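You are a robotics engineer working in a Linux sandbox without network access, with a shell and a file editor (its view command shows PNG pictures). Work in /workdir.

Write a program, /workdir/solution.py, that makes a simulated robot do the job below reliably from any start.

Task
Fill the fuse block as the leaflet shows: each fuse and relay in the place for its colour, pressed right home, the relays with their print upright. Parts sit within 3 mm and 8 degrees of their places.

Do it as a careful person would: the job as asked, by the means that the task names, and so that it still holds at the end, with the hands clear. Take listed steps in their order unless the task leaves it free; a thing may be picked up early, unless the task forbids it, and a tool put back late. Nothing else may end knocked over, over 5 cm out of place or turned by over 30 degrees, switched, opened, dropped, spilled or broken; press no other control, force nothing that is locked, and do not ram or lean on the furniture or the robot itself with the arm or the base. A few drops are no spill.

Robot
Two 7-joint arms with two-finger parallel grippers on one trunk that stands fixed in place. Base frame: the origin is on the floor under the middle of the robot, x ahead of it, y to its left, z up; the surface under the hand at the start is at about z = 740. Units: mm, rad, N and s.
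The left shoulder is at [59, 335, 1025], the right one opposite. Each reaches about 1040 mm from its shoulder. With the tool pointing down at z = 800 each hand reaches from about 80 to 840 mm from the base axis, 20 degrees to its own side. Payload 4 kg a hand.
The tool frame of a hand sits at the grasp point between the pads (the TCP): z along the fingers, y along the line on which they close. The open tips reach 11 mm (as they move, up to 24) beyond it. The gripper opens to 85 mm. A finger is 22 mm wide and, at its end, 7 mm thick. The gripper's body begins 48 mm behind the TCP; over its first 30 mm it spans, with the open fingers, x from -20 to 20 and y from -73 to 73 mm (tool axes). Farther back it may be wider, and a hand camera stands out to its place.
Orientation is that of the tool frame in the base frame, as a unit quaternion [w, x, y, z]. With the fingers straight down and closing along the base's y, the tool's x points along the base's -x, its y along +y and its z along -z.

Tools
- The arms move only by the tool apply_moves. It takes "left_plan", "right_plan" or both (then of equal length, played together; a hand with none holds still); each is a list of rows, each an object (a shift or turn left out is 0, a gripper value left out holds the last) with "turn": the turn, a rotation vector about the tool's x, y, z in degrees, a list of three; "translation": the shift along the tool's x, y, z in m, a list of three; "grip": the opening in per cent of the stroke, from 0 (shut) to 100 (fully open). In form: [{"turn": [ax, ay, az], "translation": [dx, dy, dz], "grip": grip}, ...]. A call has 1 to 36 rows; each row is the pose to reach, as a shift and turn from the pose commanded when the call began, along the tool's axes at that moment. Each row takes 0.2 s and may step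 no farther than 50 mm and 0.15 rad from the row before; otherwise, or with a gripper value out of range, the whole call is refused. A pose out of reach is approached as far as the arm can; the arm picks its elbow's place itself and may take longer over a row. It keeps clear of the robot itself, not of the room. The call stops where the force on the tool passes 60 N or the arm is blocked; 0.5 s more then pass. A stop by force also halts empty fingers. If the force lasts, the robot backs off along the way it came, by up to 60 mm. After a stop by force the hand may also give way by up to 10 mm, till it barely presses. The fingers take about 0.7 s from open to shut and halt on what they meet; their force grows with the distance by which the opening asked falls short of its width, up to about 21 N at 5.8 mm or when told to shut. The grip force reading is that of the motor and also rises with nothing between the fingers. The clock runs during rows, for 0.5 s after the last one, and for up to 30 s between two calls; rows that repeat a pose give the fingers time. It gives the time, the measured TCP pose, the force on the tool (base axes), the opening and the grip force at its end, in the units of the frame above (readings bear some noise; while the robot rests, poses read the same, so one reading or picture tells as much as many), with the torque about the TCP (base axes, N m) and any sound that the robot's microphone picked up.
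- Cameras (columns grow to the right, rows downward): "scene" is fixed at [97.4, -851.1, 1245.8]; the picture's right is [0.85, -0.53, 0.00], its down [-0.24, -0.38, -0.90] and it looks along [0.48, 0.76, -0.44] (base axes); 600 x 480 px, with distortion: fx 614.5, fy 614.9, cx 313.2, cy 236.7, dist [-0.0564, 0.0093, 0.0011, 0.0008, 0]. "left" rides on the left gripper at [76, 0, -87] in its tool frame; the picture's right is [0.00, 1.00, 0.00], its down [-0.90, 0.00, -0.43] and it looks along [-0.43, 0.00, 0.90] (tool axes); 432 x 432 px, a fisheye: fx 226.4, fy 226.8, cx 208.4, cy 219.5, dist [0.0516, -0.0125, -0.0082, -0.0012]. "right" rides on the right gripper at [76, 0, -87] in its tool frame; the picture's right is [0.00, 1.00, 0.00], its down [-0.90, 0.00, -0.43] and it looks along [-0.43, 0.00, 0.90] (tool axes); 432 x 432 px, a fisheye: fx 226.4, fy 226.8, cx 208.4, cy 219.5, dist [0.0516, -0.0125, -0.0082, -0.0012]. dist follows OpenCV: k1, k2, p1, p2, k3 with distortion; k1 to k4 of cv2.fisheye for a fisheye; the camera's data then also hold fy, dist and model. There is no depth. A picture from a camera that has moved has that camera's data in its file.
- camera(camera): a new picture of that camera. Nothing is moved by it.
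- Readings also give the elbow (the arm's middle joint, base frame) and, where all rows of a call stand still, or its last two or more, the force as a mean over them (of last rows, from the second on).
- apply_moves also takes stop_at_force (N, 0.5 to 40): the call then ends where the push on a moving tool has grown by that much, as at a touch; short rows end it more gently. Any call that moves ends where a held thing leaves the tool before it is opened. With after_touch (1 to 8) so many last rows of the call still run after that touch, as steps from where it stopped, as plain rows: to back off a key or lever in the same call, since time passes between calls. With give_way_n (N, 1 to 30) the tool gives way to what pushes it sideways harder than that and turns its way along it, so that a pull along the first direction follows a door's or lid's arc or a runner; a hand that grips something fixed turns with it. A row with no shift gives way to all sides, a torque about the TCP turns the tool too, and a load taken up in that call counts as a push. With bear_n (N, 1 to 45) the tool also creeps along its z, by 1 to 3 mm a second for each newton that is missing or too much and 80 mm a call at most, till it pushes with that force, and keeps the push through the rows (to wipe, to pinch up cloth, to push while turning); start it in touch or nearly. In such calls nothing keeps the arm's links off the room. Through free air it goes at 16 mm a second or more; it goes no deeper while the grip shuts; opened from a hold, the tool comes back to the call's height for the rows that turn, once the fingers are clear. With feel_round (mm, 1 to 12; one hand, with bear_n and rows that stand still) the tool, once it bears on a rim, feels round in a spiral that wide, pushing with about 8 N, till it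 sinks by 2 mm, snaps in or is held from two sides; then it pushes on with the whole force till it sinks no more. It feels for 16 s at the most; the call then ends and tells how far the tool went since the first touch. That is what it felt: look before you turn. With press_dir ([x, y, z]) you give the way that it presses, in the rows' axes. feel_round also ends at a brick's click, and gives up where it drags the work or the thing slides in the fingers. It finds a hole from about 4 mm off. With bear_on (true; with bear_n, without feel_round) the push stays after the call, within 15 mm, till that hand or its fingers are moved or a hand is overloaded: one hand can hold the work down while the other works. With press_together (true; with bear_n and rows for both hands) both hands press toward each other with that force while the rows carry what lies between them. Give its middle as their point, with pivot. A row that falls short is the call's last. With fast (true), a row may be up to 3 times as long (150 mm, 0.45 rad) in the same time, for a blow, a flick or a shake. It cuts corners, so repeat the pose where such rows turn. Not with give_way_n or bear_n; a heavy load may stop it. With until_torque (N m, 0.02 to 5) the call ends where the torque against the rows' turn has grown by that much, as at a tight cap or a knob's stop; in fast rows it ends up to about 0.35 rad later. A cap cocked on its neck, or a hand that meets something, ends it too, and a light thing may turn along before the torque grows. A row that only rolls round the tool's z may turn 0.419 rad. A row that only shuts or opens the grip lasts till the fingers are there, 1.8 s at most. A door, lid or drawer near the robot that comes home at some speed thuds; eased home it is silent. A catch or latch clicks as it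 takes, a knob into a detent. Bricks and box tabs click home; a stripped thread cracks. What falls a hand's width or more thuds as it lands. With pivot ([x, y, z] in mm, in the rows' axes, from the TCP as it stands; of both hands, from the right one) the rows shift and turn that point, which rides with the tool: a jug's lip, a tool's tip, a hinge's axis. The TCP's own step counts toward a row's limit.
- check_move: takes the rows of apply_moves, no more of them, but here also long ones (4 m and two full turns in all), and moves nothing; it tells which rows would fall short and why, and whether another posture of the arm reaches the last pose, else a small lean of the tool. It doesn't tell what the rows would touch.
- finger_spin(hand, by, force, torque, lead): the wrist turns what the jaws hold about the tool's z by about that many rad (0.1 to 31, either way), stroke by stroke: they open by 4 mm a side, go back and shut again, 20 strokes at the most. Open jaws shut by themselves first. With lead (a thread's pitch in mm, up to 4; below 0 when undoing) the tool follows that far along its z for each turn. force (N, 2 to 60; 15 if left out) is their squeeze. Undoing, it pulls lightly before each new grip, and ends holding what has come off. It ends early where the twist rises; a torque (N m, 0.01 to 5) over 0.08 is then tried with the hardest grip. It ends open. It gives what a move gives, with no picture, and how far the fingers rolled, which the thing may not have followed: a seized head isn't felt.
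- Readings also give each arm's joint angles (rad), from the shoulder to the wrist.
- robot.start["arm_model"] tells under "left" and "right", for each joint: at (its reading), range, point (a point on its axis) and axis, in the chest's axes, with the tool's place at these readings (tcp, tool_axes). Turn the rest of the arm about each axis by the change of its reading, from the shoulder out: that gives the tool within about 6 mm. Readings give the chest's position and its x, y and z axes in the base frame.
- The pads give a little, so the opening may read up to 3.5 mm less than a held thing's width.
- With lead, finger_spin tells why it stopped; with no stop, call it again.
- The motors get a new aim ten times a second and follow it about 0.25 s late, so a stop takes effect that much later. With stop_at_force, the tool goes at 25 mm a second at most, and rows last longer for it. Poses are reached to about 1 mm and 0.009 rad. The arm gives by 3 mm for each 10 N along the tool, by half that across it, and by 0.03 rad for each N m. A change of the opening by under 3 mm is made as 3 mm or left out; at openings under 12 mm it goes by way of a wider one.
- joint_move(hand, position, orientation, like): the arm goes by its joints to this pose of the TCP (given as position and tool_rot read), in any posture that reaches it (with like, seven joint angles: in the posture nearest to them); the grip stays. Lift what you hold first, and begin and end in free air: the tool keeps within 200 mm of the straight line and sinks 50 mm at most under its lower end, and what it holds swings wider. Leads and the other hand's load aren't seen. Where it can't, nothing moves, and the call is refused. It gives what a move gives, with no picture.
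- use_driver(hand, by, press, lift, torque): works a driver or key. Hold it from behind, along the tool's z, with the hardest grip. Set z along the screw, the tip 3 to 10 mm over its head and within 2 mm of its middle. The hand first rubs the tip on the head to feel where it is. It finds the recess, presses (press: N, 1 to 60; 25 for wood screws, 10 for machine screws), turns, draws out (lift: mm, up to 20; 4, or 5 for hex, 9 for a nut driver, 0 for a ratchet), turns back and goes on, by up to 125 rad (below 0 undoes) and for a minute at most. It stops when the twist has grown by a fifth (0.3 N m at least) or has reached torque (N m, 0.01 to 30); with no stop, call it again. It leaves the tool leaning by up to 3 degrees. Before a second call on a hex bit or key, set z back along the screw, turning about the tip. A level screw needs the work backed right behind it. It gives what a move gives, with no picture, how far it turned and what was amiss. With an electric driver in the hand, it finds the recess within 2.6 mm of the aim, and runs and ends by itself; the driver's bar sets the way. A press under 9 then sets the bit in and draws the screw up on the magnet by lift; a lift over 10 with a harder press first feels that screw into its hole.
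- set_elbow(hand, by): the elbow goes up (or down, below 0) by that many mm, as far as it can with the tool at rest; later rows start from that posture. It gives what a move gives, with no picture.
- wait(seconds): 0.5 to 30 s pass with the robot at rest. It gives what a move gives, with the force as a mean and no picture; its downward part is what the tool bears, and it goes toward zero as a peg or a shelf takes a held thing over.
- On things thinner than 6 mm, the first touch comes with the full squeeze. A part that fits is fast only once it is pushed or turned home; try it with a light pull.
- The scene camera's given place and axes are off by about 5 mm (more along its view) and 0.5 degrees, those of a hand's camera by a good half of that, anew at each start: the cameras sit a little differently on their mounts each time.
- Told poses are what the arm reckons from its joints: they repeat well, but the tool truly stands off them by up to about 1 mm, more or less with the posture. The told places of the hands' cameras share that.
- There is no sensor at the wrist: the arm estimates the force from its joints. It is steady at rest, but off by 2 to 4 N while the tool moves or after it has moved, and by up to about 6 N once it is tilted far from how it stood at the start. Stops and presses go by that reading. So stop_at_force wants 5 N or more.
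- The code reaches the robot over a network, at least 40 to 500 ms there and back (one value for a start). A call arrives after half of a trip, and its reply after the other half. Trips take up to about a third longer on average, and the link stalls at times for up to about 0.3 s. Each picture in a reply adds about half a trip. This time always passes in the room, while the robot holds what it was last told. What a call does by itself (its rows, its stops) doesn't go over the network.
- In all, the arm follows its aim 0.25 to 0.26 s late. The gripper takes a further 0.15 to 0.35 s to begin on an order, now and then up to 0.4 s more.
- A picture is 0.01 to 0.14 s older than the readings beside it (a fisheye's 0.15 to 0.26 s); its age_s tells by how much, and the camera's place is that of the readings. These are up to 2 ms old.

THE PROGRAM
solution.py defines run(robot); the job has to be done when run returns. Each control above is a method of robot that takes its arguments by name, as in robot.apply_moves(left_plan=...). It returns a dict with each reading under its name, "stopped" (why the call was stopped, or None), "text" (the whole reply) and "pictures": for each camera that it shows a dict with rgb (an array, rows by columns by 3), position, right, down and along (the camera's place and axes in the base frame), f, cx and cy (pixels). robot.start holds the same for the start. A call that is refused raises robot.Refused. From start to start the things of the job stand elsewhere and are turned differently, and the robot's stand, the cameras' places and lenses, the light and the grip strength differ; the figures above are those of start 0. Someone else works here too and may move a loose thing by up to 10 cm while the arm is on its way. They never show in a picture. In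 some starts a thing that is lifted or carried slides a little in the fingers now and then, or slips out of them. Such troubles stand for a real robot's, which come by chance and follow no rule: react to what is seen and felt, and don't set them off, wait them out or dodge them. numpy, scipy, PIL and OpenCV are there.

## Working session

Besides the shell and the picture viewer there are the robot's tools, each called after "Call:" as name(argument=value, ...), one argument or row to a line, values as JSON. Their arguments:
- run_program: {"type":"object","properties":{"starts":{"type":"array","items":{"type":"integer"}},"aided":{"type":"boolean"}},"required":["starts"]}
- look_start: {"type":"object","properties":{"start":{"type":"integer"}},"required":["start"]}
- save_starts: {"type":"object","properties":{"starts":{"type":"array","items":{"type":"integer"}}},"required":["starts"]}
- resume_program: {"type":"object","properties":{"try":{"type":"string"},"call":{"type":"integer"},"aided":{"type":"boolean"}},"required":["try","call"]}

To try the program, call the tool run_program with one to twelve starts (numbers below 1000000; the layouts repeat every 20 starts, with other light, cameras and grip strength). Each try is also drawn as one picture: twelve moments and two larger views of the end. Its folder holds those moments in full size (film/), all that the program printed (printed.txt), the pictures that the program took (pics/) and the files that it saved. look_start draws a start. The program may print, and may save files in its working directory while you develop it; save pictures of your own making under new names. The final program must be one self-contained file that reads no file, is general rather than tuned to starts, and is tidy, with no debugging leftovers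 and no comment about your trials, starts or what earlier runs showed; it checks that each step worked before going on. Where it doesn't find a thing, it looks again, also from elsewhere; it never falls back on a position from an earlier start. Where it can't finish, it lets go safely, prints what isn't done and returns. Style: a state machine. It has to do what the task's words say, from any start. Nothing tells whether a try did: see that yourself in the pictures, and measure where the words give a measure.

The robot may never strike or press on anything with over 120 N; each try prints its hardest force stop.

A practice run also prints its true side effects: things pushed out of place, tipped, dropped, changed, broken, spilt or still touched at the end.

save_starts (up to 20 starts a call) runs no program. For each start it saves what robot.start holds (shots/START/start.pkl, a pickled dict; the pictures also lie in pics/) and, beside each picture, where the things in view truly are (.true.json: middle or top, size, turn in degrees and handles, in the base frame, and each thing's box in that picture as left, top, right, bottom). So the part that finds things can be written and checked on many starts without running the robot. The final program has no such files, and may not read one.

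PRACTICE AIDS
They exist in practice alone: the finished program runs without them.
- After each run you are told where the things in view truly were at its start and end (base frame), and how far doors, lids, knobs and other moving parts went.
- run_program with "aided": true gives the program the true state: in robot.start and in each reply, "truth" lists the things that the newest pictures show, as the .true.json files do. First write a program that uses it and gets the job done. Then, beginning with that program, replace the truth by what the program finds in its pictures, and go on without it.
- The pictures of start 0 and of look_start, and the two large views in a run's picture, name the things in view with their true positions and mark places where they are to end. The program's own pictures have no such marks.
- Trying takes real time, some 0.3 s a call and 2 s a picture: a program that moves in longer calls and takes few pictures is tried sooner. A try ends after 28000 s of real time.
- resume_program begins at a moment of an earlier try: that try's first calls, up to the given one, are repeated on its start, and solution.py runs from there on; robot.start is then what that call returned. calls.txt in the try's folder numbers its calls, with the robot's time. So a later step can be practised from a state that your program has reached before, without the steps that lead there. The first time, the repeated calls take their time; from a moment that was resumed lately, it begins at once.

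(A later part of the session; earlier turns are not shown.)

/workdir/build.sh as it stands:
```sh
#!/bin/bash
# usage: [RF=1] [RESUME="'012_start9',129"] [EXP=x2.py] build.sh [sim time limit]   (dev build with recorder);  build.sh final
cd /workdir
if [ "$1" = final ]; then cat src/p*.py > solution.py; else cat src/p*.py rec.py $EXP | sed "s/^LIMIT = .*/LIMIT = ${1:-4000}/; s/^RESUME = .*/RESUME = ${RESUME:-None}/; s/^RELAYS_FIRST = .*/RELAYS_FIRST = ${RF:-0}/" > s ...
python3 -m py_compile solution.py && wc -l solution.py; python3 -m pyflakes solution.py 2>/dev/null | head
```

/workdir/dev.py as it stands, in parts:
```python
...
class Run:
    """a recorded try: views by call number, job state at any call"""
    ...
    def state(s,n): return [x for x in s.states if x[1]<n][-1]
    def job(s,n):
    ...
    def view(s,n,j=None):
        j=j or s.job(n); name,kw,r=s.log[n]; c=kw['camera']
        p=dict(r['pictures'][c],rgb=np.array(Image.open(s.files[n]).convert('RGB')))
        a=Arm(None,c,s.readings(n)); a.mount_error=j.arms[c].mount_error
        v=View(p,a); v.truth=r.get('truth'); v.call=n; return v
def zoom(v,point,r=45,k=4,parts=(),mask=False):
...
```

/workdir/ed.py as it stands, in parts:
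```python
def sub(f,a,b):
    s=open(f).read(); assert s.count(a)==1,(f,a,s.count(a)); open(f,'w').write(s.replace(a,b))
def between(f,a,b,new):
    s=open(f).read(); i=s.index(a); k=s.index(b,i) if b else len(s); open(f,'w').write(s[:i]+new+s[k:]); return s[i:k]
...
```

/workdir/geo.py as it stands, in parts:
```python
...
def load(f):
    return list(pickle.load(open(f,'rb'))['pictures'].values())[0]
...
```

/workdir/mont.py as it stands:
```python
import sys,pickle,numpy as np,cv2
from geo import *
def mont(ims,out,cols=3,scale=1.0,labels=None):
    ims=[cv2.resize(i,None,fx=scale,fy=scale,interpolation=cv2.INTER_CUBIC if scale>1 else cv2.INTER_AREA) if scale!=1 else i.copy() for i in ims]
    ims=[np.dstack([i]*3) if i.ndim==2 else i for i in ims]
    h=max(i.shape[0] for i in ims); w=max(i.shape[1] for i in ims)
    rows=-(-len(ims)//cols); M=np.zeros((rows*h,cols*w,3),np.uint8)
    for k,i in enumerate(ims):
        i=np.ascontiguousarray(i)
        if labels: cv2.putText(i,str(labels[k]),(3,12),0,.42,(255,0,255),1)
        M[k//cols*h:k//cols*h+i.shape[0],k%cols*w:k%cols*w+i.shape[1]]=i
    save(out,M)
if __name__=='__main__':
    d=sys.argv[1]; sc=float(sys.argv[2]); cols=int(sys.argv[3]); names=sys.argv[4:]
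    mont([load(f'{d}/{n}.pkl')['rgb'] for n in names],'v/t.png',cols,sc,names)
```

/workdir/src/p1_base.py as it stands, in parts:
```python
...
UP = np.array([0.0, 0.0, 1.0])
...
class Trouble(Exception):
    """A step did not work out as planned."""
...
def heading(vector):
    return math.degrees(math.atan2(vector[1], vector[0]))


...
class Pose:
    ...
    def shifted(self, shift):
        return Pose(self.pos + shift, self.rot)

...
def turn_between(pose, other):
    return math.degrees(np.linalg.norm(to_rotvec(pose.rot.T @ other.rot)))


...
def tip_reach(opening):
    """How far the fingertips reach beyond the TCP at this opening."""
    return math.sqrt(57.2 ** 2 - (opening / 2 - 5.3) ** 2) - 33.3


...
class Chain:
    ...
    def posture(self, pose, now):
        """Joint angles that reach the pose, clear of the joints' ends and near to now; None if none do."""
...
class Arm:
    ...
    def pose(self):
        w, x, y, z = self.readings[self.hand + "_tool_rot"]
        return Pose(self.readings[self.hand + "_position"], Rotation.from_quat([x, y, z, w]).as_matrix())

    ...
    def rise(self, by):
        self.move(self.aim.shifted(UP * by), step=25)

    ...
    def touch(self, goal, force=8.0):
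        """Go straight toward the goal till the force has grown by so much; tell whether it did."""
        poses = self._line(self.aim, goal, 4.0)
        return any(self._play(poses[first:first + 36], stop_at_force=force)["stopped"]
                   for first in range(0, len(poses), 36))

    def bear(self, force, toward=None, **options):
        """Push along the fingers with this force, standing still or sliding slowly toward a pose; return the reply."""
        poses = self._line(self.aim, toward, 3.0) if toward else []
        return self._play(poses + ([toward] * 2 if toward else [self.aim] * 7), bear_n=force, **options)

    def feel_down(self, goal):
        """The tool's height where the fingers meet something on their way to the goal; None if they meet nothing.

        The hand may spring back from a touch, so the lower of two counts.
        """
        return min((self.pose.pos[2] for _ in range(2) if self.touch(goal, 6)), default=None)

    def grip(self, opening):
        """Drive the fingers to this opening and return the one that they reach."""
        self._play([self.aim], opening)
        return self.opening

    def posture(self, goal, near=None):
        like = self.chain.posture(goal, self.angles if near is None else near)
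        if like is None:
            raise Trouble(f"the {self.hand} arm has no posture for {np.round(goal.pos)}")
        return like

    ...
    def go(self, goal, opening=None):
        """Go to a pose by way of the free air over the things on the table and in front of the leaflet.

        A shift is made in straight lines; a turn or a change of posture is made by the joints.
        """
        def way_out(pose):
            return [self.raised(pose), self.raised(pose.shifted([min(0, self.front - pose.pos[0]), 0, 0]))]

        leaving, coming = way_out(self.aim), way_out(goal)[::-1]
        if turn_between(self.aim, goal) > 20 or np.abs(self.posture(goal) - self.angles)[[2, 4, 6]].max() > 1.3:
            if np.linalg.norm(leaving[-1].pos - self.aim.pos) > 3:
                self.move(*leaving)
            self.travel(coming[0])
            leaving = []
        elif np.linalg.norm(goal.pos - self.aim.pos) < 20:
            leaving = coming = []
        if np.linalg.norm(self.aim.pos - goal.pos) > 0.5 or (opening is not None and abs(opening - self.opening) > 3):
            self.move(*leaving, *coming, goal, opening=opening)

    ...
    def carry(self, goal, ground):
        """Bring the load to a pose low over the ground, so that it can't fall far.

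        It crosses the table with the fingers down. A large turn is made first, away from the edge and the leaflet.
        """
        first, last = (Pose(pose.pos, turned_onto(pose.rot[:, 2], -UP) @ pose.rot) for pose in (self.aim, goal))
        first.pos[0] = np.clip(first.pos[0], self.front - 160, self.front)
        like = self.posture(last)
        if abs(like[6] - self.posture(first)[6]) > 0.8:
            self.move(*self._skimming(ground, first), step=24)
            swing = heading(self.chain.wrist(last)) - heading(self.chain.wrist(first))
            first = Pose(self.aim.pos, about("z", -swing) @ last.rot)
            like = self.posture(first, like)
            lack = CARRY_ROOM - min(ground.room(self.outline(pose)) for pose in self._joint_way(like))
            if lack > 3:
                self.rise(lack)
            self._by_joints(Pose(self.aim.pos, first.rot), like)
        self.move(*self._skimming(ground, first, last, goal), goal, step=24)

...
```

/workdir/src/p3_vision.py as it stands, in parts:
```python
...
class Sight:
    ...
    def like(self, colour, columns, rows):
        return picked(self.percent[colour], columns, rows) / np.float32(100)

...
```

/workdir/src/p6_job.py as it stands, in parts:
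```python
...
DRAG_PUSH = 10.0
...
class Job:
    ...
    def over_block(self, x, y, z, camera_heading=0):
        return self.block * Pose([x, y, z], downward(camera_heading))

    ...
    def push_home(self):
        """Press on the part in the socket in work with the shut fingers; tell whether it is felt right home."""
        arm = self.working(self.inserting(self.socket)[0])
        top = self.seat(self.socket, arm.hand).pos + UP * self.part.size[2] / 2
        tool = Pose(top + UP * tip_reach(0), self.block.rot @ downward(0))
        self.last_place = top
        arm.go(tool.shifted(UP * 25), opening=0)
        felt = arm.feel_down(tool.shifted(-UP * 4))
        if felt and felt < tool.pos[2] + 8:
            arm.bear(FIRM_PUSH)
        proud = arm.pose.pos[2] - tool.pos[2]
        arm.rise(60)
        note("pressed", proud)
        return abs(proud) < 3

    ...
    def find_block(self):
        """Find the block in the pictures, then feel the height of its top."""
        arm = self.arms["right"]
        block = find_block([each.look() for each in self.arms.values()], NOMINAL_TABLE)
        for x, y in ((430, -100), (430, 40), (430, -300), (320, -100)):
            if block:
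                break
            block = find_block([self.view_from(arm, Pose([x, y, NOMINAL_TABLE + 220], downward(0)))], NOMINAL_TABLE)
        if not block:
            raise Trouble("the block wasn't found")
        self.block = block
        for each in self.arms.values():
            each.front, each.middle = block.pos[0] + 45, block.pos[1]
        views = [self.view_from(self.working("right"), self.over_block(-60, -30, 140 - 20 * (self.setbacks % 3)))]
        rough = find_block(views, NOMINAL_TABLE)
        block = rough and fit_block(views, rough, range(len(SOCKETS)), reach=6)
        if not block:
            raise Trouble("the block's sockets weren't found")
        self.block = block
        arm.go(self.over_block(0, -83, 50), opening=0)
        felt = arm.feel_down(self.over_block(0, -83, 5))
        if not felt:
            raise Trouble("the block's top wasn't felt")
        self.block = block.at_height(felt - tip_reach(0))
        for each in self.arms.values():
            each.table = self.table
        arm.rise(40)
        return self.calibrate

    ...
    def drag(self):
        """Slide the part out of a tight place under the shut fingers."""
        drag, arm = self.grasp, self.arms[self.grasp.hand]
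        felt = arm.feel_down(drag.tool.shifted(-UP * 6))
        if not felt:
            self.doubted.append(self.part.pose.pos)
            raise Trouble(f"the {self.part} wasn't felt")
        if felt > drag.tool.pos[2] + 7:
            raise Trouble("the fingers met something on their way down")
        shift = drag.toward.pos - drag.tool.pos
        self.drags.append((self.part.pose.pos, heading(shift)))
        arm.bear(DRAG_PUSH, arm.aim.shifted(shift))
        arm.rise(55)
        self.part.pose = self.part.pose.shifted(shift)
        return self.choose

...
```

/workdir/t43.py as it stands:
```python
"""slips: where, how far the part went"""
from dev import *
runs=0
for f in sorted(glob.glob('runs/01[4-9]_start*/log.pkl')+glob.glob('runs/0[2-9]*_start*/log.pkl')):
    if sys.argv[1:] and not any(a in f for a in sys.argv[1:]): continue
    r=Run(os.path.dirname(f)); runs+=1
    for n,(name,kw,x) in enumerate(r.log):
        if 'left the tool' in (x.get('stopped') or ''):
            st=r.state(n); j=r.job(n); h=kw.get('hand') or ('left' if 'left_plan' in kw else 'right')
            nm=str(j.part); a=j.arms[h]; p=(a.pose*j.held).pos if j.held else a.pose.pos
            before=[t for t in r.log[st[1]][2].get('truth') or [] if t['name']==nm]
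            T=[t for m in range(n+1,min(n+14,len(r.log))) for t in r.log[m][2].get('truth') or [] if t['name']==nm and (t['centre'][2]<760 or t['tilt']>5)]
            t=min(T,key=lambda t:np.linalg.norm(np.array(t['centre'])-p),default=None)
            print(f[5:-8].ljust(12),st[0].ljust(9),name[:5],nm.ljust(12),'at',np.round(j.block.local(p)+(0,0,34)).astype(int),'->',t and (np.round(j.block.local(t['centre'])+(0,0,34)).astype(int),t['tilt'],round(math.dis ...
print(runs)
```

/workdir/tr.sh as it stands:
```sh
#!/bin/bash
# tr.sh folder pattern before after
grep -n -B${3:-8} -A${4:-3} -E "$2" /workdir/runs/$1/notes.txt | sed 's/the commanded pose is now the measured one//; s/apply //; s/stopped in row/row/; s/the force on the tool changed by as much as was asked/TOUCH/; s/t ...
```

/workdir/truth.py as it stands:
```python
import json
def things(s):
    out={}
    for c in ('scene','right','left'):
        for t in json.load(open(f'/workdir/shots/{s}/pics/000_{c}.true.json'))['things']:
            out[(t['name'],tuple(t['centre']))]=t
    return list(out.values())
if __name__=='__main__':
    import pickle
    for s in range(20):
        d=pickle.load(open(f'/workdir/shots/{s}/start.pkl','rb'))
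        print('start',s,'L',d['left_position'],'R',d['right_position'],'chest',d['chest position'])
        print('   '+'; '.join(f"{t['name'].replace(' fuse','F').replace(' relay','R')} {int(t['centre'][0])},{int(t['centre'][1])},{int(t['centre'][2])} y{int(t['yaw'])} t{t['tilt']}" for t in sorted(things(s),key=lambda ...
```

```bash
cd /workdir && sed -n '/^choose/,$p' runs/018_start25/notes.txt | head -75 | sed 's/the commanded pose is now the measured one//; s/apply //; s/stopped in row/row/; s/the force on the tool changed by as much as was asked/TOUCH/; s/the commanded pose now lie.*//; s/ F \[[^]]*\]//' | cut -c1-190
```

```text
choose t126.8 n90 
approach t126.8 n90 grey s6 at [ 505.9 -222.7  754.2] pins [ 0. 10. -0.] sc 1.52 pass right cost 1.3 op 40.0 h 87
   [91] joint r 0 t 146.3 p [503.7, -271.3, 859.6] op 85.1 q [0.11, 0.55, -0.03, 1.77, 0.02, 0.82, 1.37] 
   [92] r 2 t 148.1 p [503.4, -271.5, 831.4] op 40.0 q [0.1, 0.6, -0.03, 1.81, 0.03, 0.74, 1.37] 
   [93] camera right
   [94] r 3 t 149.5 p [506.4, -216.7, 823.1] op 40.0 q [0.22, 0.63, -0.03, 1.77, 0.03, 0.74, 1.25] 
   [95] camera right
   [96] r 2 t 151.2 p [505.6, -217.5, 813.1] op 40.0 q [0.22, 0.65, -0.03, 1.78, 0.03, 0.72, 1.24] 
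pick t151.2 n96 grey s6 at [ 505.3 -223.   754.2] pins [ 1. 10.  0.] sc 1.77 pass right cost 1.3 op 40.0 h 86
   [97] r 10 stop_at_force t 153.8 p [505.8, -216.8, 773.3] op 40.0 q [0.23, 0.73, -0.03, 1.8, 0.04, 0.62, 1.23] 
   [98] r 1 t 155.0 p [505.7, -216.8, 773.3] op 27.9 q [0.23, 0.73, -0.03, 1.8, 0.04, 0.62, 1.23] 
   [99] r 3 t 156.1 p [505.7, -217.0, 798.9] op 27.9 q [0.24, 0.68, -0.01, 1.79, 0.01, 0.68, 1.25] 
hand_over t156.1 n99 grey s6 at [ 505.3 -223.   754.2] pins [ 1. 10.  0.] sc 1.77 held [-6.2 -0.  19. ] [57.  0.  0.]
   [100] r 2 t 157.1 p [505.2, -217.2, 810.7] op 27.9 q [0.23, 0.65, -0.02, 1.78, 0.01, 0.71, 1.25] 
   [101] joint r 0 t 168.2 p [505.5, -216.9, 811.5] op 27.9 q [0.27, 0.65, 0.04, 1.78, -0.04, 0.71, -2.31] 
   [102] r 19 t 172.7 p [363.2, -34.6, 815.0] op 27.9 q [-0.08, 0.71, -0.72, 2.2, -0.17, 0.12, -1.86] 
   [103] joint l 0 t 174.8 p [321.6, 320.9, 900.7] op 85.1 q [-0.46, 0.34, -0.0, 2.17, -0.48, 1.04, 0.82] 
   [104] joint l 0 t 177.4 p [363.8, 170.5, 911.9] op 85.1 q [-0.36, 0.61, -0.02, 2.27, -1.09, 1.15, 1.29] 
   [105] l 5 t 178.9 p [363.3, 45.8, 839.7] op 42.5 q [-0.09, 0.84, -0.19, 2.33, -1.62, 0.91, 1.6] 
   [106] camera left
   [107] camera right
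   [108] l 2 t 180.4 p [363.9, 18.4, 824.9] op 42.5 q [-0.02, 0.9, -0.21, 2.3, -1.72, 0.89, 1.65] 
   [109] l 7 stop_at_force t 182.4 p [363.3, -3.2, 811.7] op 42.5 q [0.04, 0.94, -0.23, 2.29, -1.81, 0.88, 1.7] 
   [110] l 1 t 184.3 p [363.8, -3.4, 812.1] op 27.9 q [0.03, 0.94, -0.23, 2.28, -1.81, 0.89, 1.7] 
   [111] r 1 t 185.4 p [363.4, -34.4, 815.7] op 36.7 q [-0.08, 0.71, -0.72, 2.2, -0.17, 0.12, -1.86] 
   [112] r 3 t 186.6 p [362.7, -52.1, 845.6] op 36.7 q [-0.18, 0.63, -0.78, 2.21, -0.19, 0.22, -1.84] 
inspect t186.6 n112 grey s6 at [ 505.3 -223.   754.2] pins [ 1. 10.  0.] sc 1.77 held [ 0.5  0.  18.9] [ 0. -0. 57.]
   [113] camera right
   [114] r 3 t 187.9 p [363.0, -74.2, 803.8] op 36.7 q [-0.21, 0.74, -0.74, 2.26, -0.15, 0.09, -1.77] 
   [115] camera right
rolls [108.  98. 139.  83.]
insert t187.9 n115 grey s6 at [ 505.3 -223.   754.2] pins [ 1. 10.  0.] sc 1.77 held [ 0.5  0.  18.9] [ 0. -0. 57.]
   [116] r 12 t 191.3 p [346.5, -429.9, 884.3] op 36.7 q [-1.37, 0.69, -0.95, 1.99, 0.1, 0.97, -1.17] 
   [117] l 11 t 194.7 p [366.5, -3.1, 822.9] op 27.9 q [1.24, 0.68, 0.62, 1.81, -0.53, 0.82, -0.34] 
   [118] l 2 t 195.7 p [365.8, -3.2, 830.7] op 27.9 q [1.24, 0.67, 0.63, 1.81, -0.52, 0.84, -0.35] 
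   [119] joint l 0 t 203.9 p [365.5, -2.8, 830.4] op 27.9 q [0.79, 0.61, -0.05, 1.79, 0.04, 0.74, 2.24] 
   [120] l 11 t 206.7 p [449.1, -129.8, 828.2] op 27.9 q [0.84, 0.89, -0.05, 1.19, 0.04, 1.06, 2.25] 
   [121] l 2 t 207.6 p [449.4, -130.1, 821.7] op 27.9 q [0.84, 0.9, -0.05, 1.19, 0.04, 1.05, 2.25] 
   [122] l 7 bear_n t 211.6 p [449.3, -129.4, 804.5] op 27.9 q [0.84, 0.92, -0.05, 1.2, 0.06, 1.02, 2.24] row 7 (left hand): it sank and bears again, or is held from two sides;  the left too
   [123] l 1 t 212.8 p [449.2, -129.4, 804.4] op 36.7 q [0.84, 0.92, -0.05, 1.2, 0.06, 1.02, 2.24] 
   [124] l 4 t 214.2 p [449.4, -129.9, 859.7] op 36.7 q [0.84, 0.86, -0.07, 1.15, 0.07, 1.14, 2.23] 
verify t214.2 n124 grey s6 at [ 505.3 -223.   754.2] pins [ 1. 10.  0.] sc 1.77
   [125] camera left
seated 6 1.13
choose t214.2 n125 
approach t214.2 n125 grey s12 at [ 454.1 -424.2  754.2] pins [-7.  7.  0.] sc 1.37 pass right cost 1.4 op 40.0 h 135
   [126] joint l 0 t 229.8 p [349.9, 390.4, 884.6] op 36.7 q [0.21, 0.23, 0.49, 2.23, -0.16, 0.71, -2.74] 
   [127] joint r 0 t 236.8 p [417.9, -444.0, 879.1] op 36.7 q [-0.49, 0.51, -0.01, 1.82, -0.24, 1.04, 0.99] 
   [128] joint r 0 t 242.3 p [488.7, -458.5, 860.3] op 36.7 q [-0.34, 0.55, -0.06, 1.77, 0.04, 0.83, 2.62] 
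   [129] r 2 t 243.7 p [488.6, -458.8, 831.2] op 39.6 q [-0.34, 0.59, -0.06, 1.81, 0.05, 0.73, 2.62] 
   [130] camera right
   [131] r 3 t 245.1 p [449.7, -420.1, 823.2] op 39.6 q [-0.26, 0.54, -0.04, 1.98, 0.03, 0.63, 2.57] 
   [132] camera right
   [133] r 2 t 246.8 p [450.0, -420.7, 812.9] op 39.6 q [-0.26, 0.56, -0.04, 1.98, 0.03, 0.6, 2.57] 
pick t246.8 n133 grey s12 at [ 454.1 -424.9  754.2] pins [-7.  7.  0.] sc 1.65 pass right cost 1.4 op 40.0 h 135
   [134] r 10 stop_at_force t 249.3 p [449.6, -420.8, 773.4] op 39.6 q [-0.26, 0.65, -0.04, 2.01, 0.04, 0.49, 2.55] 
   [135] r 1 t 250.5 p [449.6, -420.8, 773.8] op 27.9 q [-0.26, 0.65, -0.04, 2.01, 0.04, 0.49, 2.55] 
   [136] r 3 t 251.7 p [450.1, -420.7, 798.5] op 27.9 q [-0.27, 0.59, -0.05, 1.99, 0.05, 0.56, 2.55] 
hand_over t251.7 n136 grey s12 at [ 454.1 -424.9  754.2] pins [-7.  7.  0.] sc 1.65 held [-6.1  0.  19.1] [57. -0.  0.]
   [137] r 2 t 252.7 p [450.0, -420.5, 811.3] op 27.9 q [-0.27, 0.56, -0.05, 1.98, 0.05, 0.6, 2.55] 
   [138] joint r 0 t 267.5 p [449.9, -420.7, 811.3] op 27.9 q [-0.23, 0.56, 0.01, 1.98, -0.01, 0.59, -2.34] 
   [139] r 27 t 273.5 p [363.3, -34.2, 815.2] op 27.9 q [-0.1, 0.72, -0.74, 2.2, 0.01, 0.12, -2.03] 
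   [140] joint l 0 t 279.5 p [356.5, 280.1, 907.2] op 36.7 q [-0.24, 0.38, 0.02, 2.05, -0.48, 1.08, -0.96] 
   [141] joint l 0 t 286.7 p [364.4, 170.8, 912.4] op 36.7 q [-0.36, 0.61, -0.02, 2.26, -1.09, 1.15, 1.29] 
   [142] l 5 t 288.3 p [362.7, 45.6, 839.8] op 41.6 q [-0.09, 0.84, -0.19, 2.33, -1.62, 0.91, 1.6] 
   [143] camera left
   [144] camera right
   [145] l 2 t 289.7 p [363.1, 19.0, 824.9] op 41.6 q [-0.02, 0.9, -0.21, 2.31, -1.74, 0.89, 1.66] 
   [146] l 7 stop_at_force t 291.7 p [362.6, -3.2, 812.8] op 41.6 q [0.04, 0.94, -0.23, 2.29, -1.83, 0.89, 1.71] 
   [147] l 1 t 293.4 p [362.7, -2.8, 812.6] op 27.9 q [0.04, 0.94, -0.23, 2.29, -1.83, 0.88, 1.71] 
   [148] r 1 t 294.5 p [363.1, -34.5, 816.3] op 36.7 q [-0.1, 0.72, -0.75, 2.2, 0.01, 0.12, -2.03] 
   [149] r 3 t 295.7 p [362.8, -52.0, 846.0] op 36.7 q [-0.22, 0.66, -0.85, 2.2, 0.06, 0.22, -2.08] 
inspect t295.7 n149 grey s12 at [ 454.1 -424.9  754.2] pins [-7.  7.  0.] sc 1.65 held [ 0.7 -0.  19.1] [ 0.  0. 57.]
   [150] camera right
   [151] r 3 t 297.0 p [362.4, -73.8, 804.2] op 36.7 q [-0.23, 0.76, -0.77, 2.26, 0.1, 0.1, -2.01] 
```

```bash
cd /workdir && ./tr.sh 018_start24 "TROUBLE the fingers shut" 16 22 | sed 's/ F \[[^]]*\]//; s/ q \[[^]]*\]//' | cut -c1-170; ./tr.sh 018_start34 "^drag|TROUBLE" 0 0 | cut -c1-170
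```

```text
109-   [100] r 19 t 183.7 p [455.9, -130.3, 802.1] op 28.1 
110-   [101] r 8 stop_at_force t 186.0 p [456.3, -130.6, 773.3] op 28.1 
111-   [102] r 1 t 187.3 p [456.2, -130.7, 773.3] op 36.7 
112-   [103] r 4 t 188.8 p [456.0, -130.2, 823.1] op 36.7 
113-choose t188.8 n103 
114-approach t188.8 n103 grey s6 at [ 459.5 -130.7  754.6] pins [10. -0.  0.] sc 1.30 pass left cost 1.3 op 40.0 h -0
115-   [104] r 2 t 190.5 p [455.5, -130.2, 860.0] op 36.7 
116-   [105] joint r 0 t 206.3 p [449.0, -530.6, 884.0] op 36.7 
117-   [106] l 15 t 210.0 p [410.1, -130.7, 831.8] op 40.3 
118-   [107] camera left
119-   [108] l 3 t 211.7 p [465.2, -131.0, 823.8] op 40.3 
120-   [109] camera left
121-   [110] l 2 t 213.7 p [464.4, -131.9, 812.9] op 40.3 
122-pick t213.7 n110 grey s6 at [ 459.  -131.4  753.9] pins [10. -0. -0.] sc 1.68 pass left cost 1.3 op 40.0 h -0
123-   [111] l 10 stop_at_force t 216.4 p [464.8, -131.6, 772.7] op 40.3 
124-   [112] l 1 t 217.8 p [464.7, -131.5, 772.5] op 0.0 
125:TROUBLE the fingers shut to 0.0 mm on the grey relay
126-recover t217.8 n112 grey s6 at [ 459.  -131.4  753.9] pins [10. -0. -0.] sc 1.68
127-   [113] l 1 t 218.9 p [464.7, -131.6, 772.5] op 10.1 
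128-   [114] l 4 t 220.4 p [464.9, -131.7, 828.0] op 10.1 
129-search t220.4 n114 grey s6 at [ 459.  -131.4  753.9] pins [10. -0. -0.] sc 1.68
130-   [115] l 13 t 223.7 p [448.3, 290.1, 884.2] op 10.1 
131-   [116] joint r 0 t 230.1 p [378.9, -50.5, 874.3] op 36.7 
132-   [117] r 1 t 231.7 p [379.0, -50.6, 874.2] op 84.7 
133-   [118] camera right
134-   [119] r 3 t 233.3 p [429.7, -50.9, 873.5] op 84.7 
135-   [120] camera right
136-   [121] r 3 t 235.0 p [429.2, -130.9, 874.0] op 84.7 
137-   [122] camera right
138-   [123] r 3 t 236.6 p [379.0, -130.4, 874.3] op 84.7 
139-   [124] camera right
140-   [125] r 3 t 238.2 p [378.4, -210.7, 873.7] op 84.7 
141-   [126] camera right
142-   [127] r 3 t 239.8 p [429.7, -210.6, 873.9] op 84.7 
143-   [128] camera right
144-choose t239.8 n128 
145-approach t239.8 n128 grey s6 at [ 387.6 -129.4  753.9] pins [10. -0. -0.] sc 1.51 pass left cost 1.3 op 40.0 h -0
146-   [129] r 10 t 250.0 p [448.8, -530.6, 883.5] op 84.7 
147-   [130] l 13 t 253.3 p [338.2, -129.4, 830.9] op 40.1 
325:drag t606.3 n273 yellow s8 at [297.6 301.5 744.6] pins [ 6.  8. -1.] sc 2.60 drag left cost 12.4 op 0.0 h -33
--
400:drag t714.0 n331 green s10 at [496.3 260.1 744.6] pins [-10.   1.  -1.] sc 2.33 drag left cost 14.8 op 0.0 h -3
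--
411:TROUBLE the green fuse isn't where it was
--
434:drag t749.4 n357 green s10 at [486.8 259.6 744.6] pins [-10.   1.  -1.] sc 2.28 drag left cost 18.7 op 0.0 h -3
--
446:TROUBLE the green fuse isn't where it was
--
470:drag t795.7 n385 green s10 at [476.1 264.  744.6] pins [-10.  -1.  -1.] sc 2.18 drag left cost 12.8 op 0.0 h 7
```

```bash
cd /workdir && sed -n 392,480p runs/018_start34/notes.txt | sed 's/the commanded pose is now the measured one//; s/apply //; s/stopped in row/row/; s/the force on the tool changed by as much as was asked/TOUCH/; s/ q \[[^]]*\]//' | grep -v camera | cut -c1-170; cat > t46.py <<'E'
from dev import *
r=Run('018_start34')
ims=[];lab=[]
for n in sorted(r.files):
    if 325<n<390:
        st=r.state(n)
        if st[0]=='approach':
            j=r.job(n); v=r.view(n,j); ims.append(zoom(v,[490,260,745],90,2,[(j.part.model,j.part.pose)])); lab.append(str(n))
            print(n,[ (t['name'] if 'name' in t else t) for t in (v.truth or []) if 'green' in str(t)][:1])
mont(ims,'v/t.png',4,1,lab)
E
python3 t46.py | cut -c1-300
```

```text
seated 0 1.25
choose t706.2 n326 
approach t706.2 n326 green s10 at [496.6 259.6 744.6] pins [-10.   0.  -1.] sc 2.24 drag left cost 14.8 op 0.0 h -3
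   [327] l 5 t 709.8 p [441.9, 262.7, 830.7] F [-1.7, 0.8, -0.2] op 0.0 
   [329] l 3 t 711.4 p [497.0, 259.3, 821.8] F [-2.2, 0.1, 0.8] op 0.0 
   [331] l 2 t 714.0 p [496.1, 259.5, 812.7] F [-0.2, 0.6, 1.4] op 0.0 
drag t714.0 n331 green s10 at [496.3 260.1 744.6] pins [-10.   1.  -1.] sc 2.33 drag left cost 14.8 op 0.0 h -3
   [332] l 12 stop_at_force t 717.1 p [496.0, 259.7, 774.9] F [-0.6, 1.1, 1.8] op 0.0 row 12 (left hand): TOUCH; the commanded pose now lies on the row's lin
   [333] l 3 stop_at_force t 718.2 p [496.4, 259.6, 775.0] F [-0.3, 0.6, 0.7] op 0.0 row 3 (left hand): TOUCH; the commanded pose now lies on the row's line
   [334] l 34 bear_n t 720.5 p [482.4, 262.2, 774.9] F [-0.5, 0.4, 0.4] op 2.1 row 9 (left hand): the force on the tool passed its limit at 60 N (the readings are from af
   [335] l 4 t 722.0 p [481.6, 261.1, 829.0] F [-0.2, 0.1, -1.1] op 0.0 
choose t722.0 n335 
approach t722.0 n335 green s10 at [400.3 260.2 744.6] pins [-10.   1.  -1.] sc 2.33 drag left cost 12.2 op 0.0 h -3
   [336] l 7 t 724.7 p [345.0, 261.4, 830.7] F [-1.0, -0.2, 0.3] op 0.0 
   [338] l 3 t 726.5 p [399.5, 259.3, 822.5] F [-1.6, 0.1, 0.8] op 0.0 
TROUBLE the green fuse isn't where it was
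recover t726.5 n339 green s10 at [400.3 260.2 744.6] pins [-10.   1.  -1.] sc 2.33
   [340] l 4 t 728.6 p [399.6, 259.3, 878.2] F [0.0, -0.7, 0.2] op 0.0 
search t728.6 n340 green s10 at [400.3 260.2 744.6] pins [-10.   1.  -1.] sc 2.33
   [341] l 5 t 730.3 p [295.6, 179.4, 875.0] F [-0.5, -0.4, -0.3] op 85.1 
   [343] l 3 t 731.9 p [371.1, 179.9, 874.5] F [-1.3, 0.0, 0.0] op 85.1 
   [345] l 3 t 733.5 p [370.3, 260.3, 874.2] F [-0.7, 0.0, 1.0] op 85.1 
   [347] l 3 t 735.3 p [295.7, 259.5, 874.2] F [-0.7, -1.1, 0.7] op 85.1 
   [349] l 3 t 736.9 p [295.8, 340.1, 874.3] F [-1.5, -0.9, 1.2] op 85.1 
   [351] l 3 t 738.6 p [371.1, 340.2, 874.5] F [-2.5, 0.4, 0.1] op 85.1 
choose t738.6 n352 
approach t738.6 n352 green s10 at [488.1 259.3 744.6] pins [-10.   0.  -1.] sc 2.31 drag left cost 18.7 op 0.0 h -1
   [353] l 5 t 745.2 p [433.2, 259.7, 830.5] F [-1.0, 0.3, -0.8] op 0.0 
   [355] l 3 t 746.8 p [488.5, 259.0, 822.0] F [-1.0, 0.2, 0.3] op 0.0 
   [357] l 2 t 749.4 p [487.1, 259.7, 812.1] F [-1.1, 0.1, 1.2] op 0.0 
drag t749.4 n357 green s10 at [486.8 259.6 744.6] pins [-10.   1.  -1.] sc 2.28 drag left cost 18.7 op 0.0 h -3
   [358] l 12 stop_at_force t 752.5 p [487.6, 258.7, 775.4] F [-1.2, 0.0, 2.6] op 0.0 row 12 (left hand): TOUCH; the commanded pose now lies on the row's lin
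   [359] l 3 stop_at_force t 753.8 p [487.6, 258.8, 775.4] F [-1.3, -0.3, 1.3] op 0.0 row 3 (left hand): TOUCH; the commanded pose now lies on the row's line
   [360] l 34 bear_n t 761.3 p [395.4, 258.9, 763.7] F [5.1, -0.2, 8.4] op 0.0 
   [361] l 4 t 762.8 p [390.7, 258.9, 814.1] F [-1.1, 0.1, -0.1] op 0.0 
   [362] l 2 t 763.9 p [391.6, 259.2, 830.9] F [-0.6, 0.0, -0.4] op 0.0 
choose t763.9 n362 
approach t763.9 n362 green s10 at [390.8 259.7 744.6] pins [-10.   1.  -1.] sc 2.28 drag left cost 12.2 op 0.0 h -3
   [363] l 5 t 766.4 p [335.9, 262.4, 832.0] F [-1.4, 1.1, -1.1] op 0.0 
   [365] l 3 t 768.0 p [391.2, 260.4, 822.3] F [-0.8, 0.4, 0.3] op 0.0 
TROUBLE the green fuse isn't where it was
recover t768.0 n366 green s10 at [390.8 259.7 744.6] pins [-10.   1.  -1.] sc 2.28
   [367] l 1 t 770.1 p [391.4, 260.3, 823.6] F [-0.9, 0.4, -0.1] op 9.9 
   [368] l 4 t 771.6 p [391.3, 260.3, 878.4] F [0.5, -0.3, -0.1] op 9.9 
search t771.6 n368 green s10 at [390.8 259.7 744.6] pins [-10.   1.  -1.] sc 2.28
   [369] l 6 t 773.5 p [285.6, 178.8, 858.8] F [-0.6, 0.2, 0.7] op 85.1 
   [371] l 5 t 775.6 p [361.0, 178.8, 858.7] F [-1.8, 0.6, 0.2] op 85.1 
   [373] l 5 t 777.7 p [360.7, 259.5, 859.4] F [-1.3, -0.7, -0.6] op 85.1 
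   [375] l 5 t 779.8 p [285.6, 259.5, 859.6] F [-0.4, -0.5, 0.0] op 85.1 
   [377] l 5 t 781.9 p [285.4, 339.5, 859.7] F [-0.7, -0.9, 0.1] op 85.1 
   [379] l 5 t 784.0 p [360.8, 339.7, 859.2] F [-1.5, -0.5, -0.1] op 85.1 
choose t784.0 n380 
approach t784.0 n380 green s10 at [476.  263.5 744.6] pins [-10.  -1.  -1.] sc 2.45 drag left cost 12.6 op 0.0 h 7
   [381] l 6 t 791.4 p [421.5, 256.3, 829.7] F [0.1, -0.1, 0.5] op 0.0 
   [383] l 3 t 793.1 p [475.7, 263.3, 822.2] F [-2.4, 0.5, -0.5] op 0.0 
   [385] l 2 t 795.7 p [475.7, 264.1, 812.4] F [-0.8, 0.0, -1.1] op 0.0 
drag t795.7 n385 green s10 at [476.1 264.  744.6] pins [-10.  -1.  -1.] sc 2.18 drag left cost 12.8 op 0.0 h 7
   [386] l 12 stop_at_force t 798.8 p [476.0, 264.3, 772.6] F [-1.7, -0.4, 0.8] op 0.0 row 12 (left hand): TOUCH; the commanded pose now lies on the row's lin
   [387] l 2 stop_at_force t 800.1 p [476.6, 264.2, 772.7] F [-2.0, -0.3, 0.4] op 0.0 row 2 (left hand): TOUCH; the commanded pose now lies on the row's line
   [388] l 13 bear_n t 803.4 p [450.9, 279.3, 772.2] F [2.7, -0.3, 9.8] op 0.0 
   [389] l 4 t 804.9 p [447.7, 280.1, 822.0] F [-2.3, -0.8, 0.6] op 0.0 
   [390] l 2 t 806.0 p [449.1, 280.1, 827.2] F [-0.9, 0.7, 0.2] op 0.0 
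328 ['green fuse']
330 ['green fuse']
337 ['green fuse']
339 ['green fuse']
354 ['green fuse']
356 ['green fuse']
364 ['green fuse']
366 ['green fuse']
382 ['green fuse']
384 ['green fuse']
```

View /workdir/v/t.png

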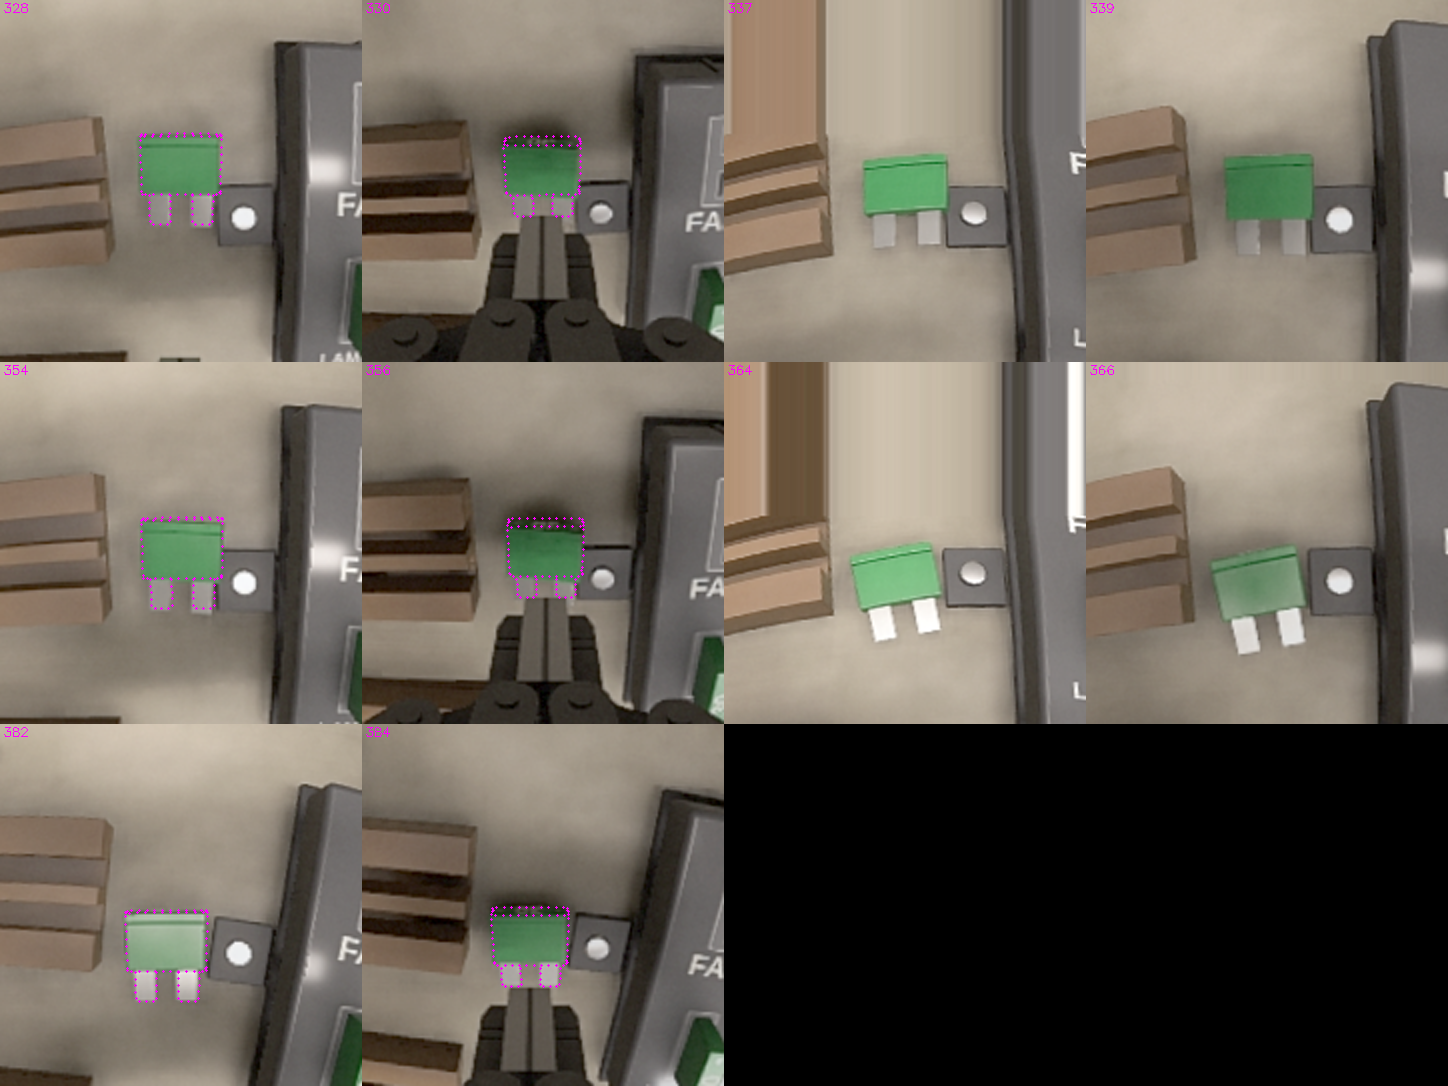

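```bash
cd /workdir && cp -r src src_018 && cat > e.py <<'E'
from ed import *
between(p1,'    def feel_down(self, goal):','    def grip(self, opening):','''    def feel_down(self, expected, beyond):
        """The tool's height where the fingers meet something, at the expected pose or a little beyond; else None.

        The hand may spring back from a touch, so one that seems too high is repeated.
        """
        goal = expected.shifted(-UP * beyond)
        if not self.touch(goal, 6):
            return None
        first = self.pose.pos[2]
        if first > expected.pos[2] + 2:
            self.rise(6)
            self.touch(goal, 6)
        return min(first, self.pose.pos[2])

''')
sub(p1,'''        if turn_between(self.aim, goal) > 20 or np.abs(self.posture(goal) - self.angles)[[2, 4, 6]].max() > 1.3:
''','''        if turn_between(self.aim, goal) > 20 or (np.abs(self.posture(goal) - self.angles)[2::2] > (0.45, 1.3, 1.3)).any():
''')
sub(p1,'''        It crosses the table with the fingers down. A large turn is made first, away from the edge and the leaflet.
''','''        It crosses the table with the fingers down. A large turn is made first, by the joints so that the elbow
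        stays up, and away from the table's edge and the leaflet.
''')
sub(p1,'''        if abs(like[6] - self.posture(first)[6]) > 0.8:
''','''        if abs(like[6] - self.posture(first)[6]) > 0.8 or turn_between(self.aim, first) > 25:
''')
sub(p6,"felt = arm.feel_down(tool.shifted(-UP * 4))","felt = arm.feel_down(tool, 4)")
sub(p6,"felt = arm.feel_down(self.over_block(0, -83, 5))","felt = arm.feel_down(self.over_block(0, -83, tip_reach(0)), 19)")
sub(p6,"felt = arm.feel_down(drag.tool.shifted(-UP * 6))","felt = arm.feel_down(drag.tool, 6)")
sub(p6,'''        shift = drag.toward.pos - drag.tool.pos
        self.drags.append((self.part.pose.pos, heading(shift)))
        arm.bear(DRAG_PUSH, arm.aim.shifted(shift))
        arm.rise(55)
        self.part.pose = self.part.pose.shifted(shift)
''','''        start, shift = arm.pose.pos, drag.toward.pos - drag.tool.pos
        self.drags.append((self.part.pose.pos, heading(shift)))
        arm.bear(DRAG_PUSH, arm.aim.shifted(shift))
        slid = arm.pose.pos - start
        if slid[2] < -6:
            raise Trouble(f"the fingers slid off the {self.part}")
        arm.rise(55)
        self.part.pose = self.part.pose.shifted(slid * (1, 1, 0))
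''')
E
python3 e.py && cat ed.py | head -20; python3 - <<'E'
import pickle,glob,numpy as np
# how well does the measured hand shift agree with the part's shift in earlier drags?
for f in sorted(glob.glob('/workdir/runs/01[5-8]_start*/log.pkl')):
    log=pickle.load(open(f,'rb')); st=pickle.load(open(f.replace('log','states'),'rb'))
    for i,s in enumerate(st):
        if s[0]=='drag':
            n=s[1]; h=s[2]['grasp'][3]
            calls=[(k,l) for k,l in enumerate(log[n+1:n+6],n+1) if 'bear_n' in l[1]]
            if not calls: continue
            k,l=calls[0]; slid=np.array(l[2][h+'_position'])-log[k-1][2][h+'_position']; plan=s[2]['grasp'][6][1]-s[2]['grasp'][4][1]
            p0=s[2]['part'][2][1]
            nxt=[t for t in st[i+1:i+6] if t[0] in('pick','drag') and t[2]['part'][1]==s[2]['part'][1] and np.linalg.norm(t[2]['part'][2][1]-p0-plan)<30]
            if nxt:
                d=nxt[0][2]['part'][2][1]-p0
                print(f.split('/')[3],'plan',np.linalg.norm(plan).round(),'slid',np.linalg.norm(slid[:2]).round(1),'dz',slid[2].round(1),'err plan',np.linalg.norm((d-plan)[:2]).round(1),'err slid',np.linalg.norm((d-slid)[:2]).round(1))
            else: print(f.split('/')[3],'plan',np.linalg.norm(plan).round(),'slid',np.linalg.norm(slid[:2]).round(1),'dz',slid[2].round(1),'--')
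E
```

```text
def sub(f,a,b):
    s=open(f).read(); assert s.count(a)==1,(f,a,s.count(a)); open(f,'w').write(s.replace(a,b))
def between(f,a,b,new):
    s=open(f).read(); i=s.index(a); k=s.index(b,i) if b else len(s); open(f,'w').write(s[:i]+new+s[k:]); return s[i:k]
p1,p2,p3,p4,p5,p6=['/workdir/src/'+n for n in 'p1_base.py p2_block.py p3_vision.py p4_leaflet.py p5_plan.py p6_job.py'.split()]
015_start1 plan 16.0 slid 14.2 dz -0.5 err plan 0.6 err slid 1.7
015_start1 plan 32.0 slid 29.8 dz -0.2 err plan 1.4 err slid 2.7
015_start10 plan 16.0 slid 14.6 dz -0.2 err plan 2.1 err slid 0.7
015_start11 plan 96.0 slid 93.6 dz -0.1 err plan 2.5 err slid 0.9
015_start11 plan 48.0 slid 46.3 dz 0.3 err plan 4.1 err slid 1.8
015_start11 plan 32.0 slid 24.7 dz -0.2 err plan 5.0 err slid 3.8
015_start11 plan 32.0 slid 30.7 dz -0.1 err plan 1.3 err slid 0.8
015_start11 plan 16.0 slid 15.8 dz 0.1 err plan 1.1 err slid 1.0
015_start13 plan 40.0 slid 38.1 dz -0.1 err plan 2.0 err slid 1.1
015_start13 plan 24.0 slid 20.9 dz 0.1 err plan 0.4 err slid 3.1
015_start13 plan 88.0 slid 88.4 dz -0.2 err plan 1.1 err slid 0.5
015_start5 plan 16.0 slid 15.3 dz -0.1 err plan 1.6 err slid 1.4
016_start0 plan 24.0 slid 21.1 dz -3.7 err plan 13.0 err slid 10.0
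016_start0 plan 96.0 slid 93.4 dz -0.2 err plan 1.6 err slid 1.4
016_start0 plan 16.0 slid 13.2 dz 0.0 err plan 1.1 err slid 1.9
016_start0 plan 80.0 slid 79.3 dz 0.4 err plan 1.4 err slid 0.4
016_start0 plan 16.0 slid 17.7 dz 0.0 err plan 1.0 err slid 0.9
016_start12 plan 24.0 slid 19.9 dz 0.0 err plan 2.1 err slid 2.3
016_start12 plan 40.0 slid 36.8 dz -0.9 err plan 9.9 err slid 6.8
016_start12 plan 32.0 slid 31.7 dz 0.0 err plan 2.3 err slid 0.7
016_start14 plan 32.0 slid 29.5 dz -0.2 err plan 3.7 err slid 0.9
016_start14 plan 96.0 slid 92.1 dz -11.2 --
016_start14 plan 32.0 slid 29.3 dz -0.4 err plan 0.7 err slid 2.1
016_start14 plan 16.0 slid 15.9 dz -0.1 err plan 0.4 err slid 0.1
016_start14 plan 24.0 slid 23.0 dz -0.1 err plan 1.4 err slid 0.4
016_start4 plan 96.0 slid 93.5 dz 0.1 err plan 3.1 err slid 1.8
016_start4 plan 56.0 slid 52.7 dz 0.0 err plan 3.0 err slid 1.7
016_start4 plan 88.0 slid 83.1 dz -12.3 --
016_start4 plan 88.0 slid 83.0 dz -12.9 --
016_start4 plan 32.0 slid 30.7 dz -11.2 --
016_start4 plan 32.0 slid 27.8 dz -0.3 err plan 1.3 err slid 3.1
016_start4 plan 16.0 slid 16.3 dz -0.1 err plan 1.4 err slid 0.4
016_start4 plan 24.0 slid 21.1 dz 0.2 err plan 1.0 err slid 1.9
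016_start6 plan 32.0 slid 30.3 dz -0.2 err plan 1.4 err slid 1.3
016_start6 plan 88.0 slid 86.4 dz 0.0 err plan 3.2 err slid 1.9
016_start6 plan 24.0 slid 19.8 dz -0.2 err plan 1.5 err slid 2.9
016_start8 plan 32.0 slid 29.3 dz 0.4 err plan 0.2 err slid 2.6
016_start8 plan 32.0 slid 32.4 dz 0.1 err plan 1.8 err slid 1.1
017_start21 plan 16.0 slid 0.2 dz -0.2 err plan 1.3 err slid 14.8
017_start21 plan 32.0 slid 0.2 dz 0.0 err plan 1.3 err slid 31.5
017_start22 plan 16.0 slid 0.0 dz -0.2 err plan 1.5 err slid 14.5
017_start22 plan 56.0 slid 0.4 dz -0.1 err plan 1.9 err slid 54.6
017_start23 plan 96.0 slid 0.3 dz -0.2 err plan 0.5 err slid 95.7
017_start23 plan 72.0 slid 0.9 dz -0.4 err plan 1.9 err slid 71.1
017_start23 plan 24.0 slid 0.8 dz 0.1 err plan 1.6 err slid 23.5
017_start27 plan 88.0 slid 0.1 dz -0.1 err plan 1.1 err slid 87.0
017_start27 plan 24.0 slid 0.4 dz -0.1 err plan 0.3 err slid 24.5
017_start27 plan 96.0 slid 0.4 dz -0.1 err plan 0.7 err slid 96.7
017_start35 plan 64.0 slid 0.0 dz -0.3 err plan 2.9 err slid 61.3
017_start35 plan 56.0 slid 0.4 dz -0.2 err plan 2.8 err slid 54.1
017_start35 plan 16.0 slid 0.9 dz -0.3 err plan 0.8 err slid 17.4
017_start35 plan 32.0 slid 0.0 dz 0.0 err plan 0.5 err slid 32.3
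017_start37 plan 16.0 slid 0.1 dz 0.0 err plan 0.9 err slid 16.0
017_start37 plan 24.0 slid 0.2 dz 0.0 err plan 1.0 err slid 24.7
017_start38 plan 96.0 slid 0.2 dz -0.2 err plan 3.4 err slid 93.3
017_start38 plan 24.0 slid 0.2 dz -0.2 err plan 1.9 err slid 22.2
017_start38 plan 16.0 slid 0.7 dz -0.2 err plan 2.5 err slid 14.3
017_start39 plan 96.0 slid 0.3 dz -0.2 err plan 0.5 err slid 96.0
017_start39 plan 72.0 slid 0.1 dz -0.2 err plan 1.9 err slid 70.1
017_start39 plan 32.0 slid 0.7 dz 0.0 err plan 3.1 err slid 29.7
018_start24 plan 24.0 slid 22.3 dz -0.1 err plan 1.6 err slid 0.5
018_start24 plan 24.0 slid 23.7 dz -1.1 --
018_start25 plan 16.0 slid 14.8 dz -0.2 err plan 1.9 err slid 0.9
018_start25 plan 56.0 slid 52.6 dz -0.2 err plan 4.2 err slid 1.5
018_start34 plan 32.0 slid 29.6 dz -0.7 err plan 2.0 err slid 1.1
018_start34 plan 96.0 slid 14.2 dz -0.1 --
018_start34 plan 96.0 slid 92.2 dz -11.7 --
018_start34 plan 32.0 slid 29.8 dz -0.5 --
```

```bash
cd /workdir && export OMP_NUM_THREADS=1 OPENBLAS_NUM_THREADS=1 && ./build.sh && timeout 400 python3 mock.py 0 5 14 2>&1 | tail -20 | cut -c1-220; python3 t43.py 2>&1 | tail -25 | cut -c1-200
```

```text
1991 solution.py
done: every socket is filled
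0 H [46. 50. 53. 58. 83.] sim 1029 joint 78 cpu 41 sheet=-4.7@hand other=-18.2@inse q3=0.8@inse q4=2.3@pick q6=1.4@appr q7=2.6@appr wristy=564.5@inse miss=0.0@inse fixed=-4.7@hand
done: every socket is filled
5 H [46. 49. 53. 58. 83.] sim 1082 joint 91 cpu 39 sheet=-9.9@pick other=-14.3@show q3=1.3@appr q4=2.5@appr q6=1.5@appr q7=2.8@appr wristy=564.5@inse miss=0.0@inse fixed=-10.0@hand
done: every socket is filled
14 H [44. 49. 53. 57. 79.] sim 1055 joint 92 cpu 45 sheet=-4.7@pick other=-16.1@inse q3=1.0@inse q4=2.5@appr q6=1.5@appr q7=2.8@appr wristy=564.5@inse miss=0.0@inse fixed=-10.0@hand
014_start0   hand_over apply green fuse   at [-146  -39  109] -> (array([-342,  152, -677]), 180, 273)
014_start2   hand_over joint orange fuse  at [-133   81  142] -> (array([-106,  161,    4]), 87, 84)
015_start1   hand_over joint green fuse   at [-116    1   85] -> (array([-93,   9,   4]), 87, 24)
015_start1   hand_over joint green fuse   at [-118    9   84] -> (array([-109,  -29,    4]), 87, 39)
015_start11  hand_over joint red fuse     at [-99  56  85] -> (array([-99,  68,   4]), 87, 13)
015_start16  insert    joint blue fuse    at [-81  44  99] -> (array([-148,   97,    3]), 87, 85)
015_start16  hand_over joint grey relay   at [-116   -1   93] -> (array([-119, -109,   13]), 90, 108)
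016_start0   hand_over apply blue fuse    at [ 37 358  78] -> (array([105, 357,   4]), 87, 68)
016_start0   insert    joint grey relay   at [-97 -31  99] -> (array([-158,  -43,   14]), 90, 62)
016_start4   hand_over joint yellow fuse  at [-137   64   83] -> (array([-105,  121,    4]), 87, 66)
017_start22  show      joint grey relay   at [-123   -7  101] -> (array([-110,  -43,   14]), 90, 38)
017_start23  hand_over joint red fuse     at [-19 449  76] -> (array([-40, 439,   4]), 87, 23)
017_start23  hand_over joint blue fuse    at [-132  140   83] -> (array([-101,  187,    4]), 87, 57)
017_start23  insert    joint white relay  at [-97 -46 116] -> (array([-215,    8,   14]), 90, 130)
017_start27  insert    joint grey relay   at [-88 -53 107] -> (array([-85, -22,  14]), 90, 31)
017_start37  insert    joint white relay  at [-96 -47 117] -> (array([-382,  -11, -680]), 90, 288)
017_start39  hand_over joint orange fuse  at [-123   27   87] -> (array([-111, -125,    4]), 87, 152)
017_start39  hand_over joint orange fuse  at [-127  -36   85] -> (array([-95, -57,   4]), 87, 38)
018_start24  hand_over joint white relay  at [-121  -12   53] -> (array([-113,  -10,   14]), 90, 8)
018_start24  hand_over apply yellow fuse  at [-113  186   43] -> (array([-171,  172,    6]), 93, 60)
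018_start25  insert    joint grey relay   at [-114   20   69] -> (array([-114,   19,   19]), 0, 1)
35
```

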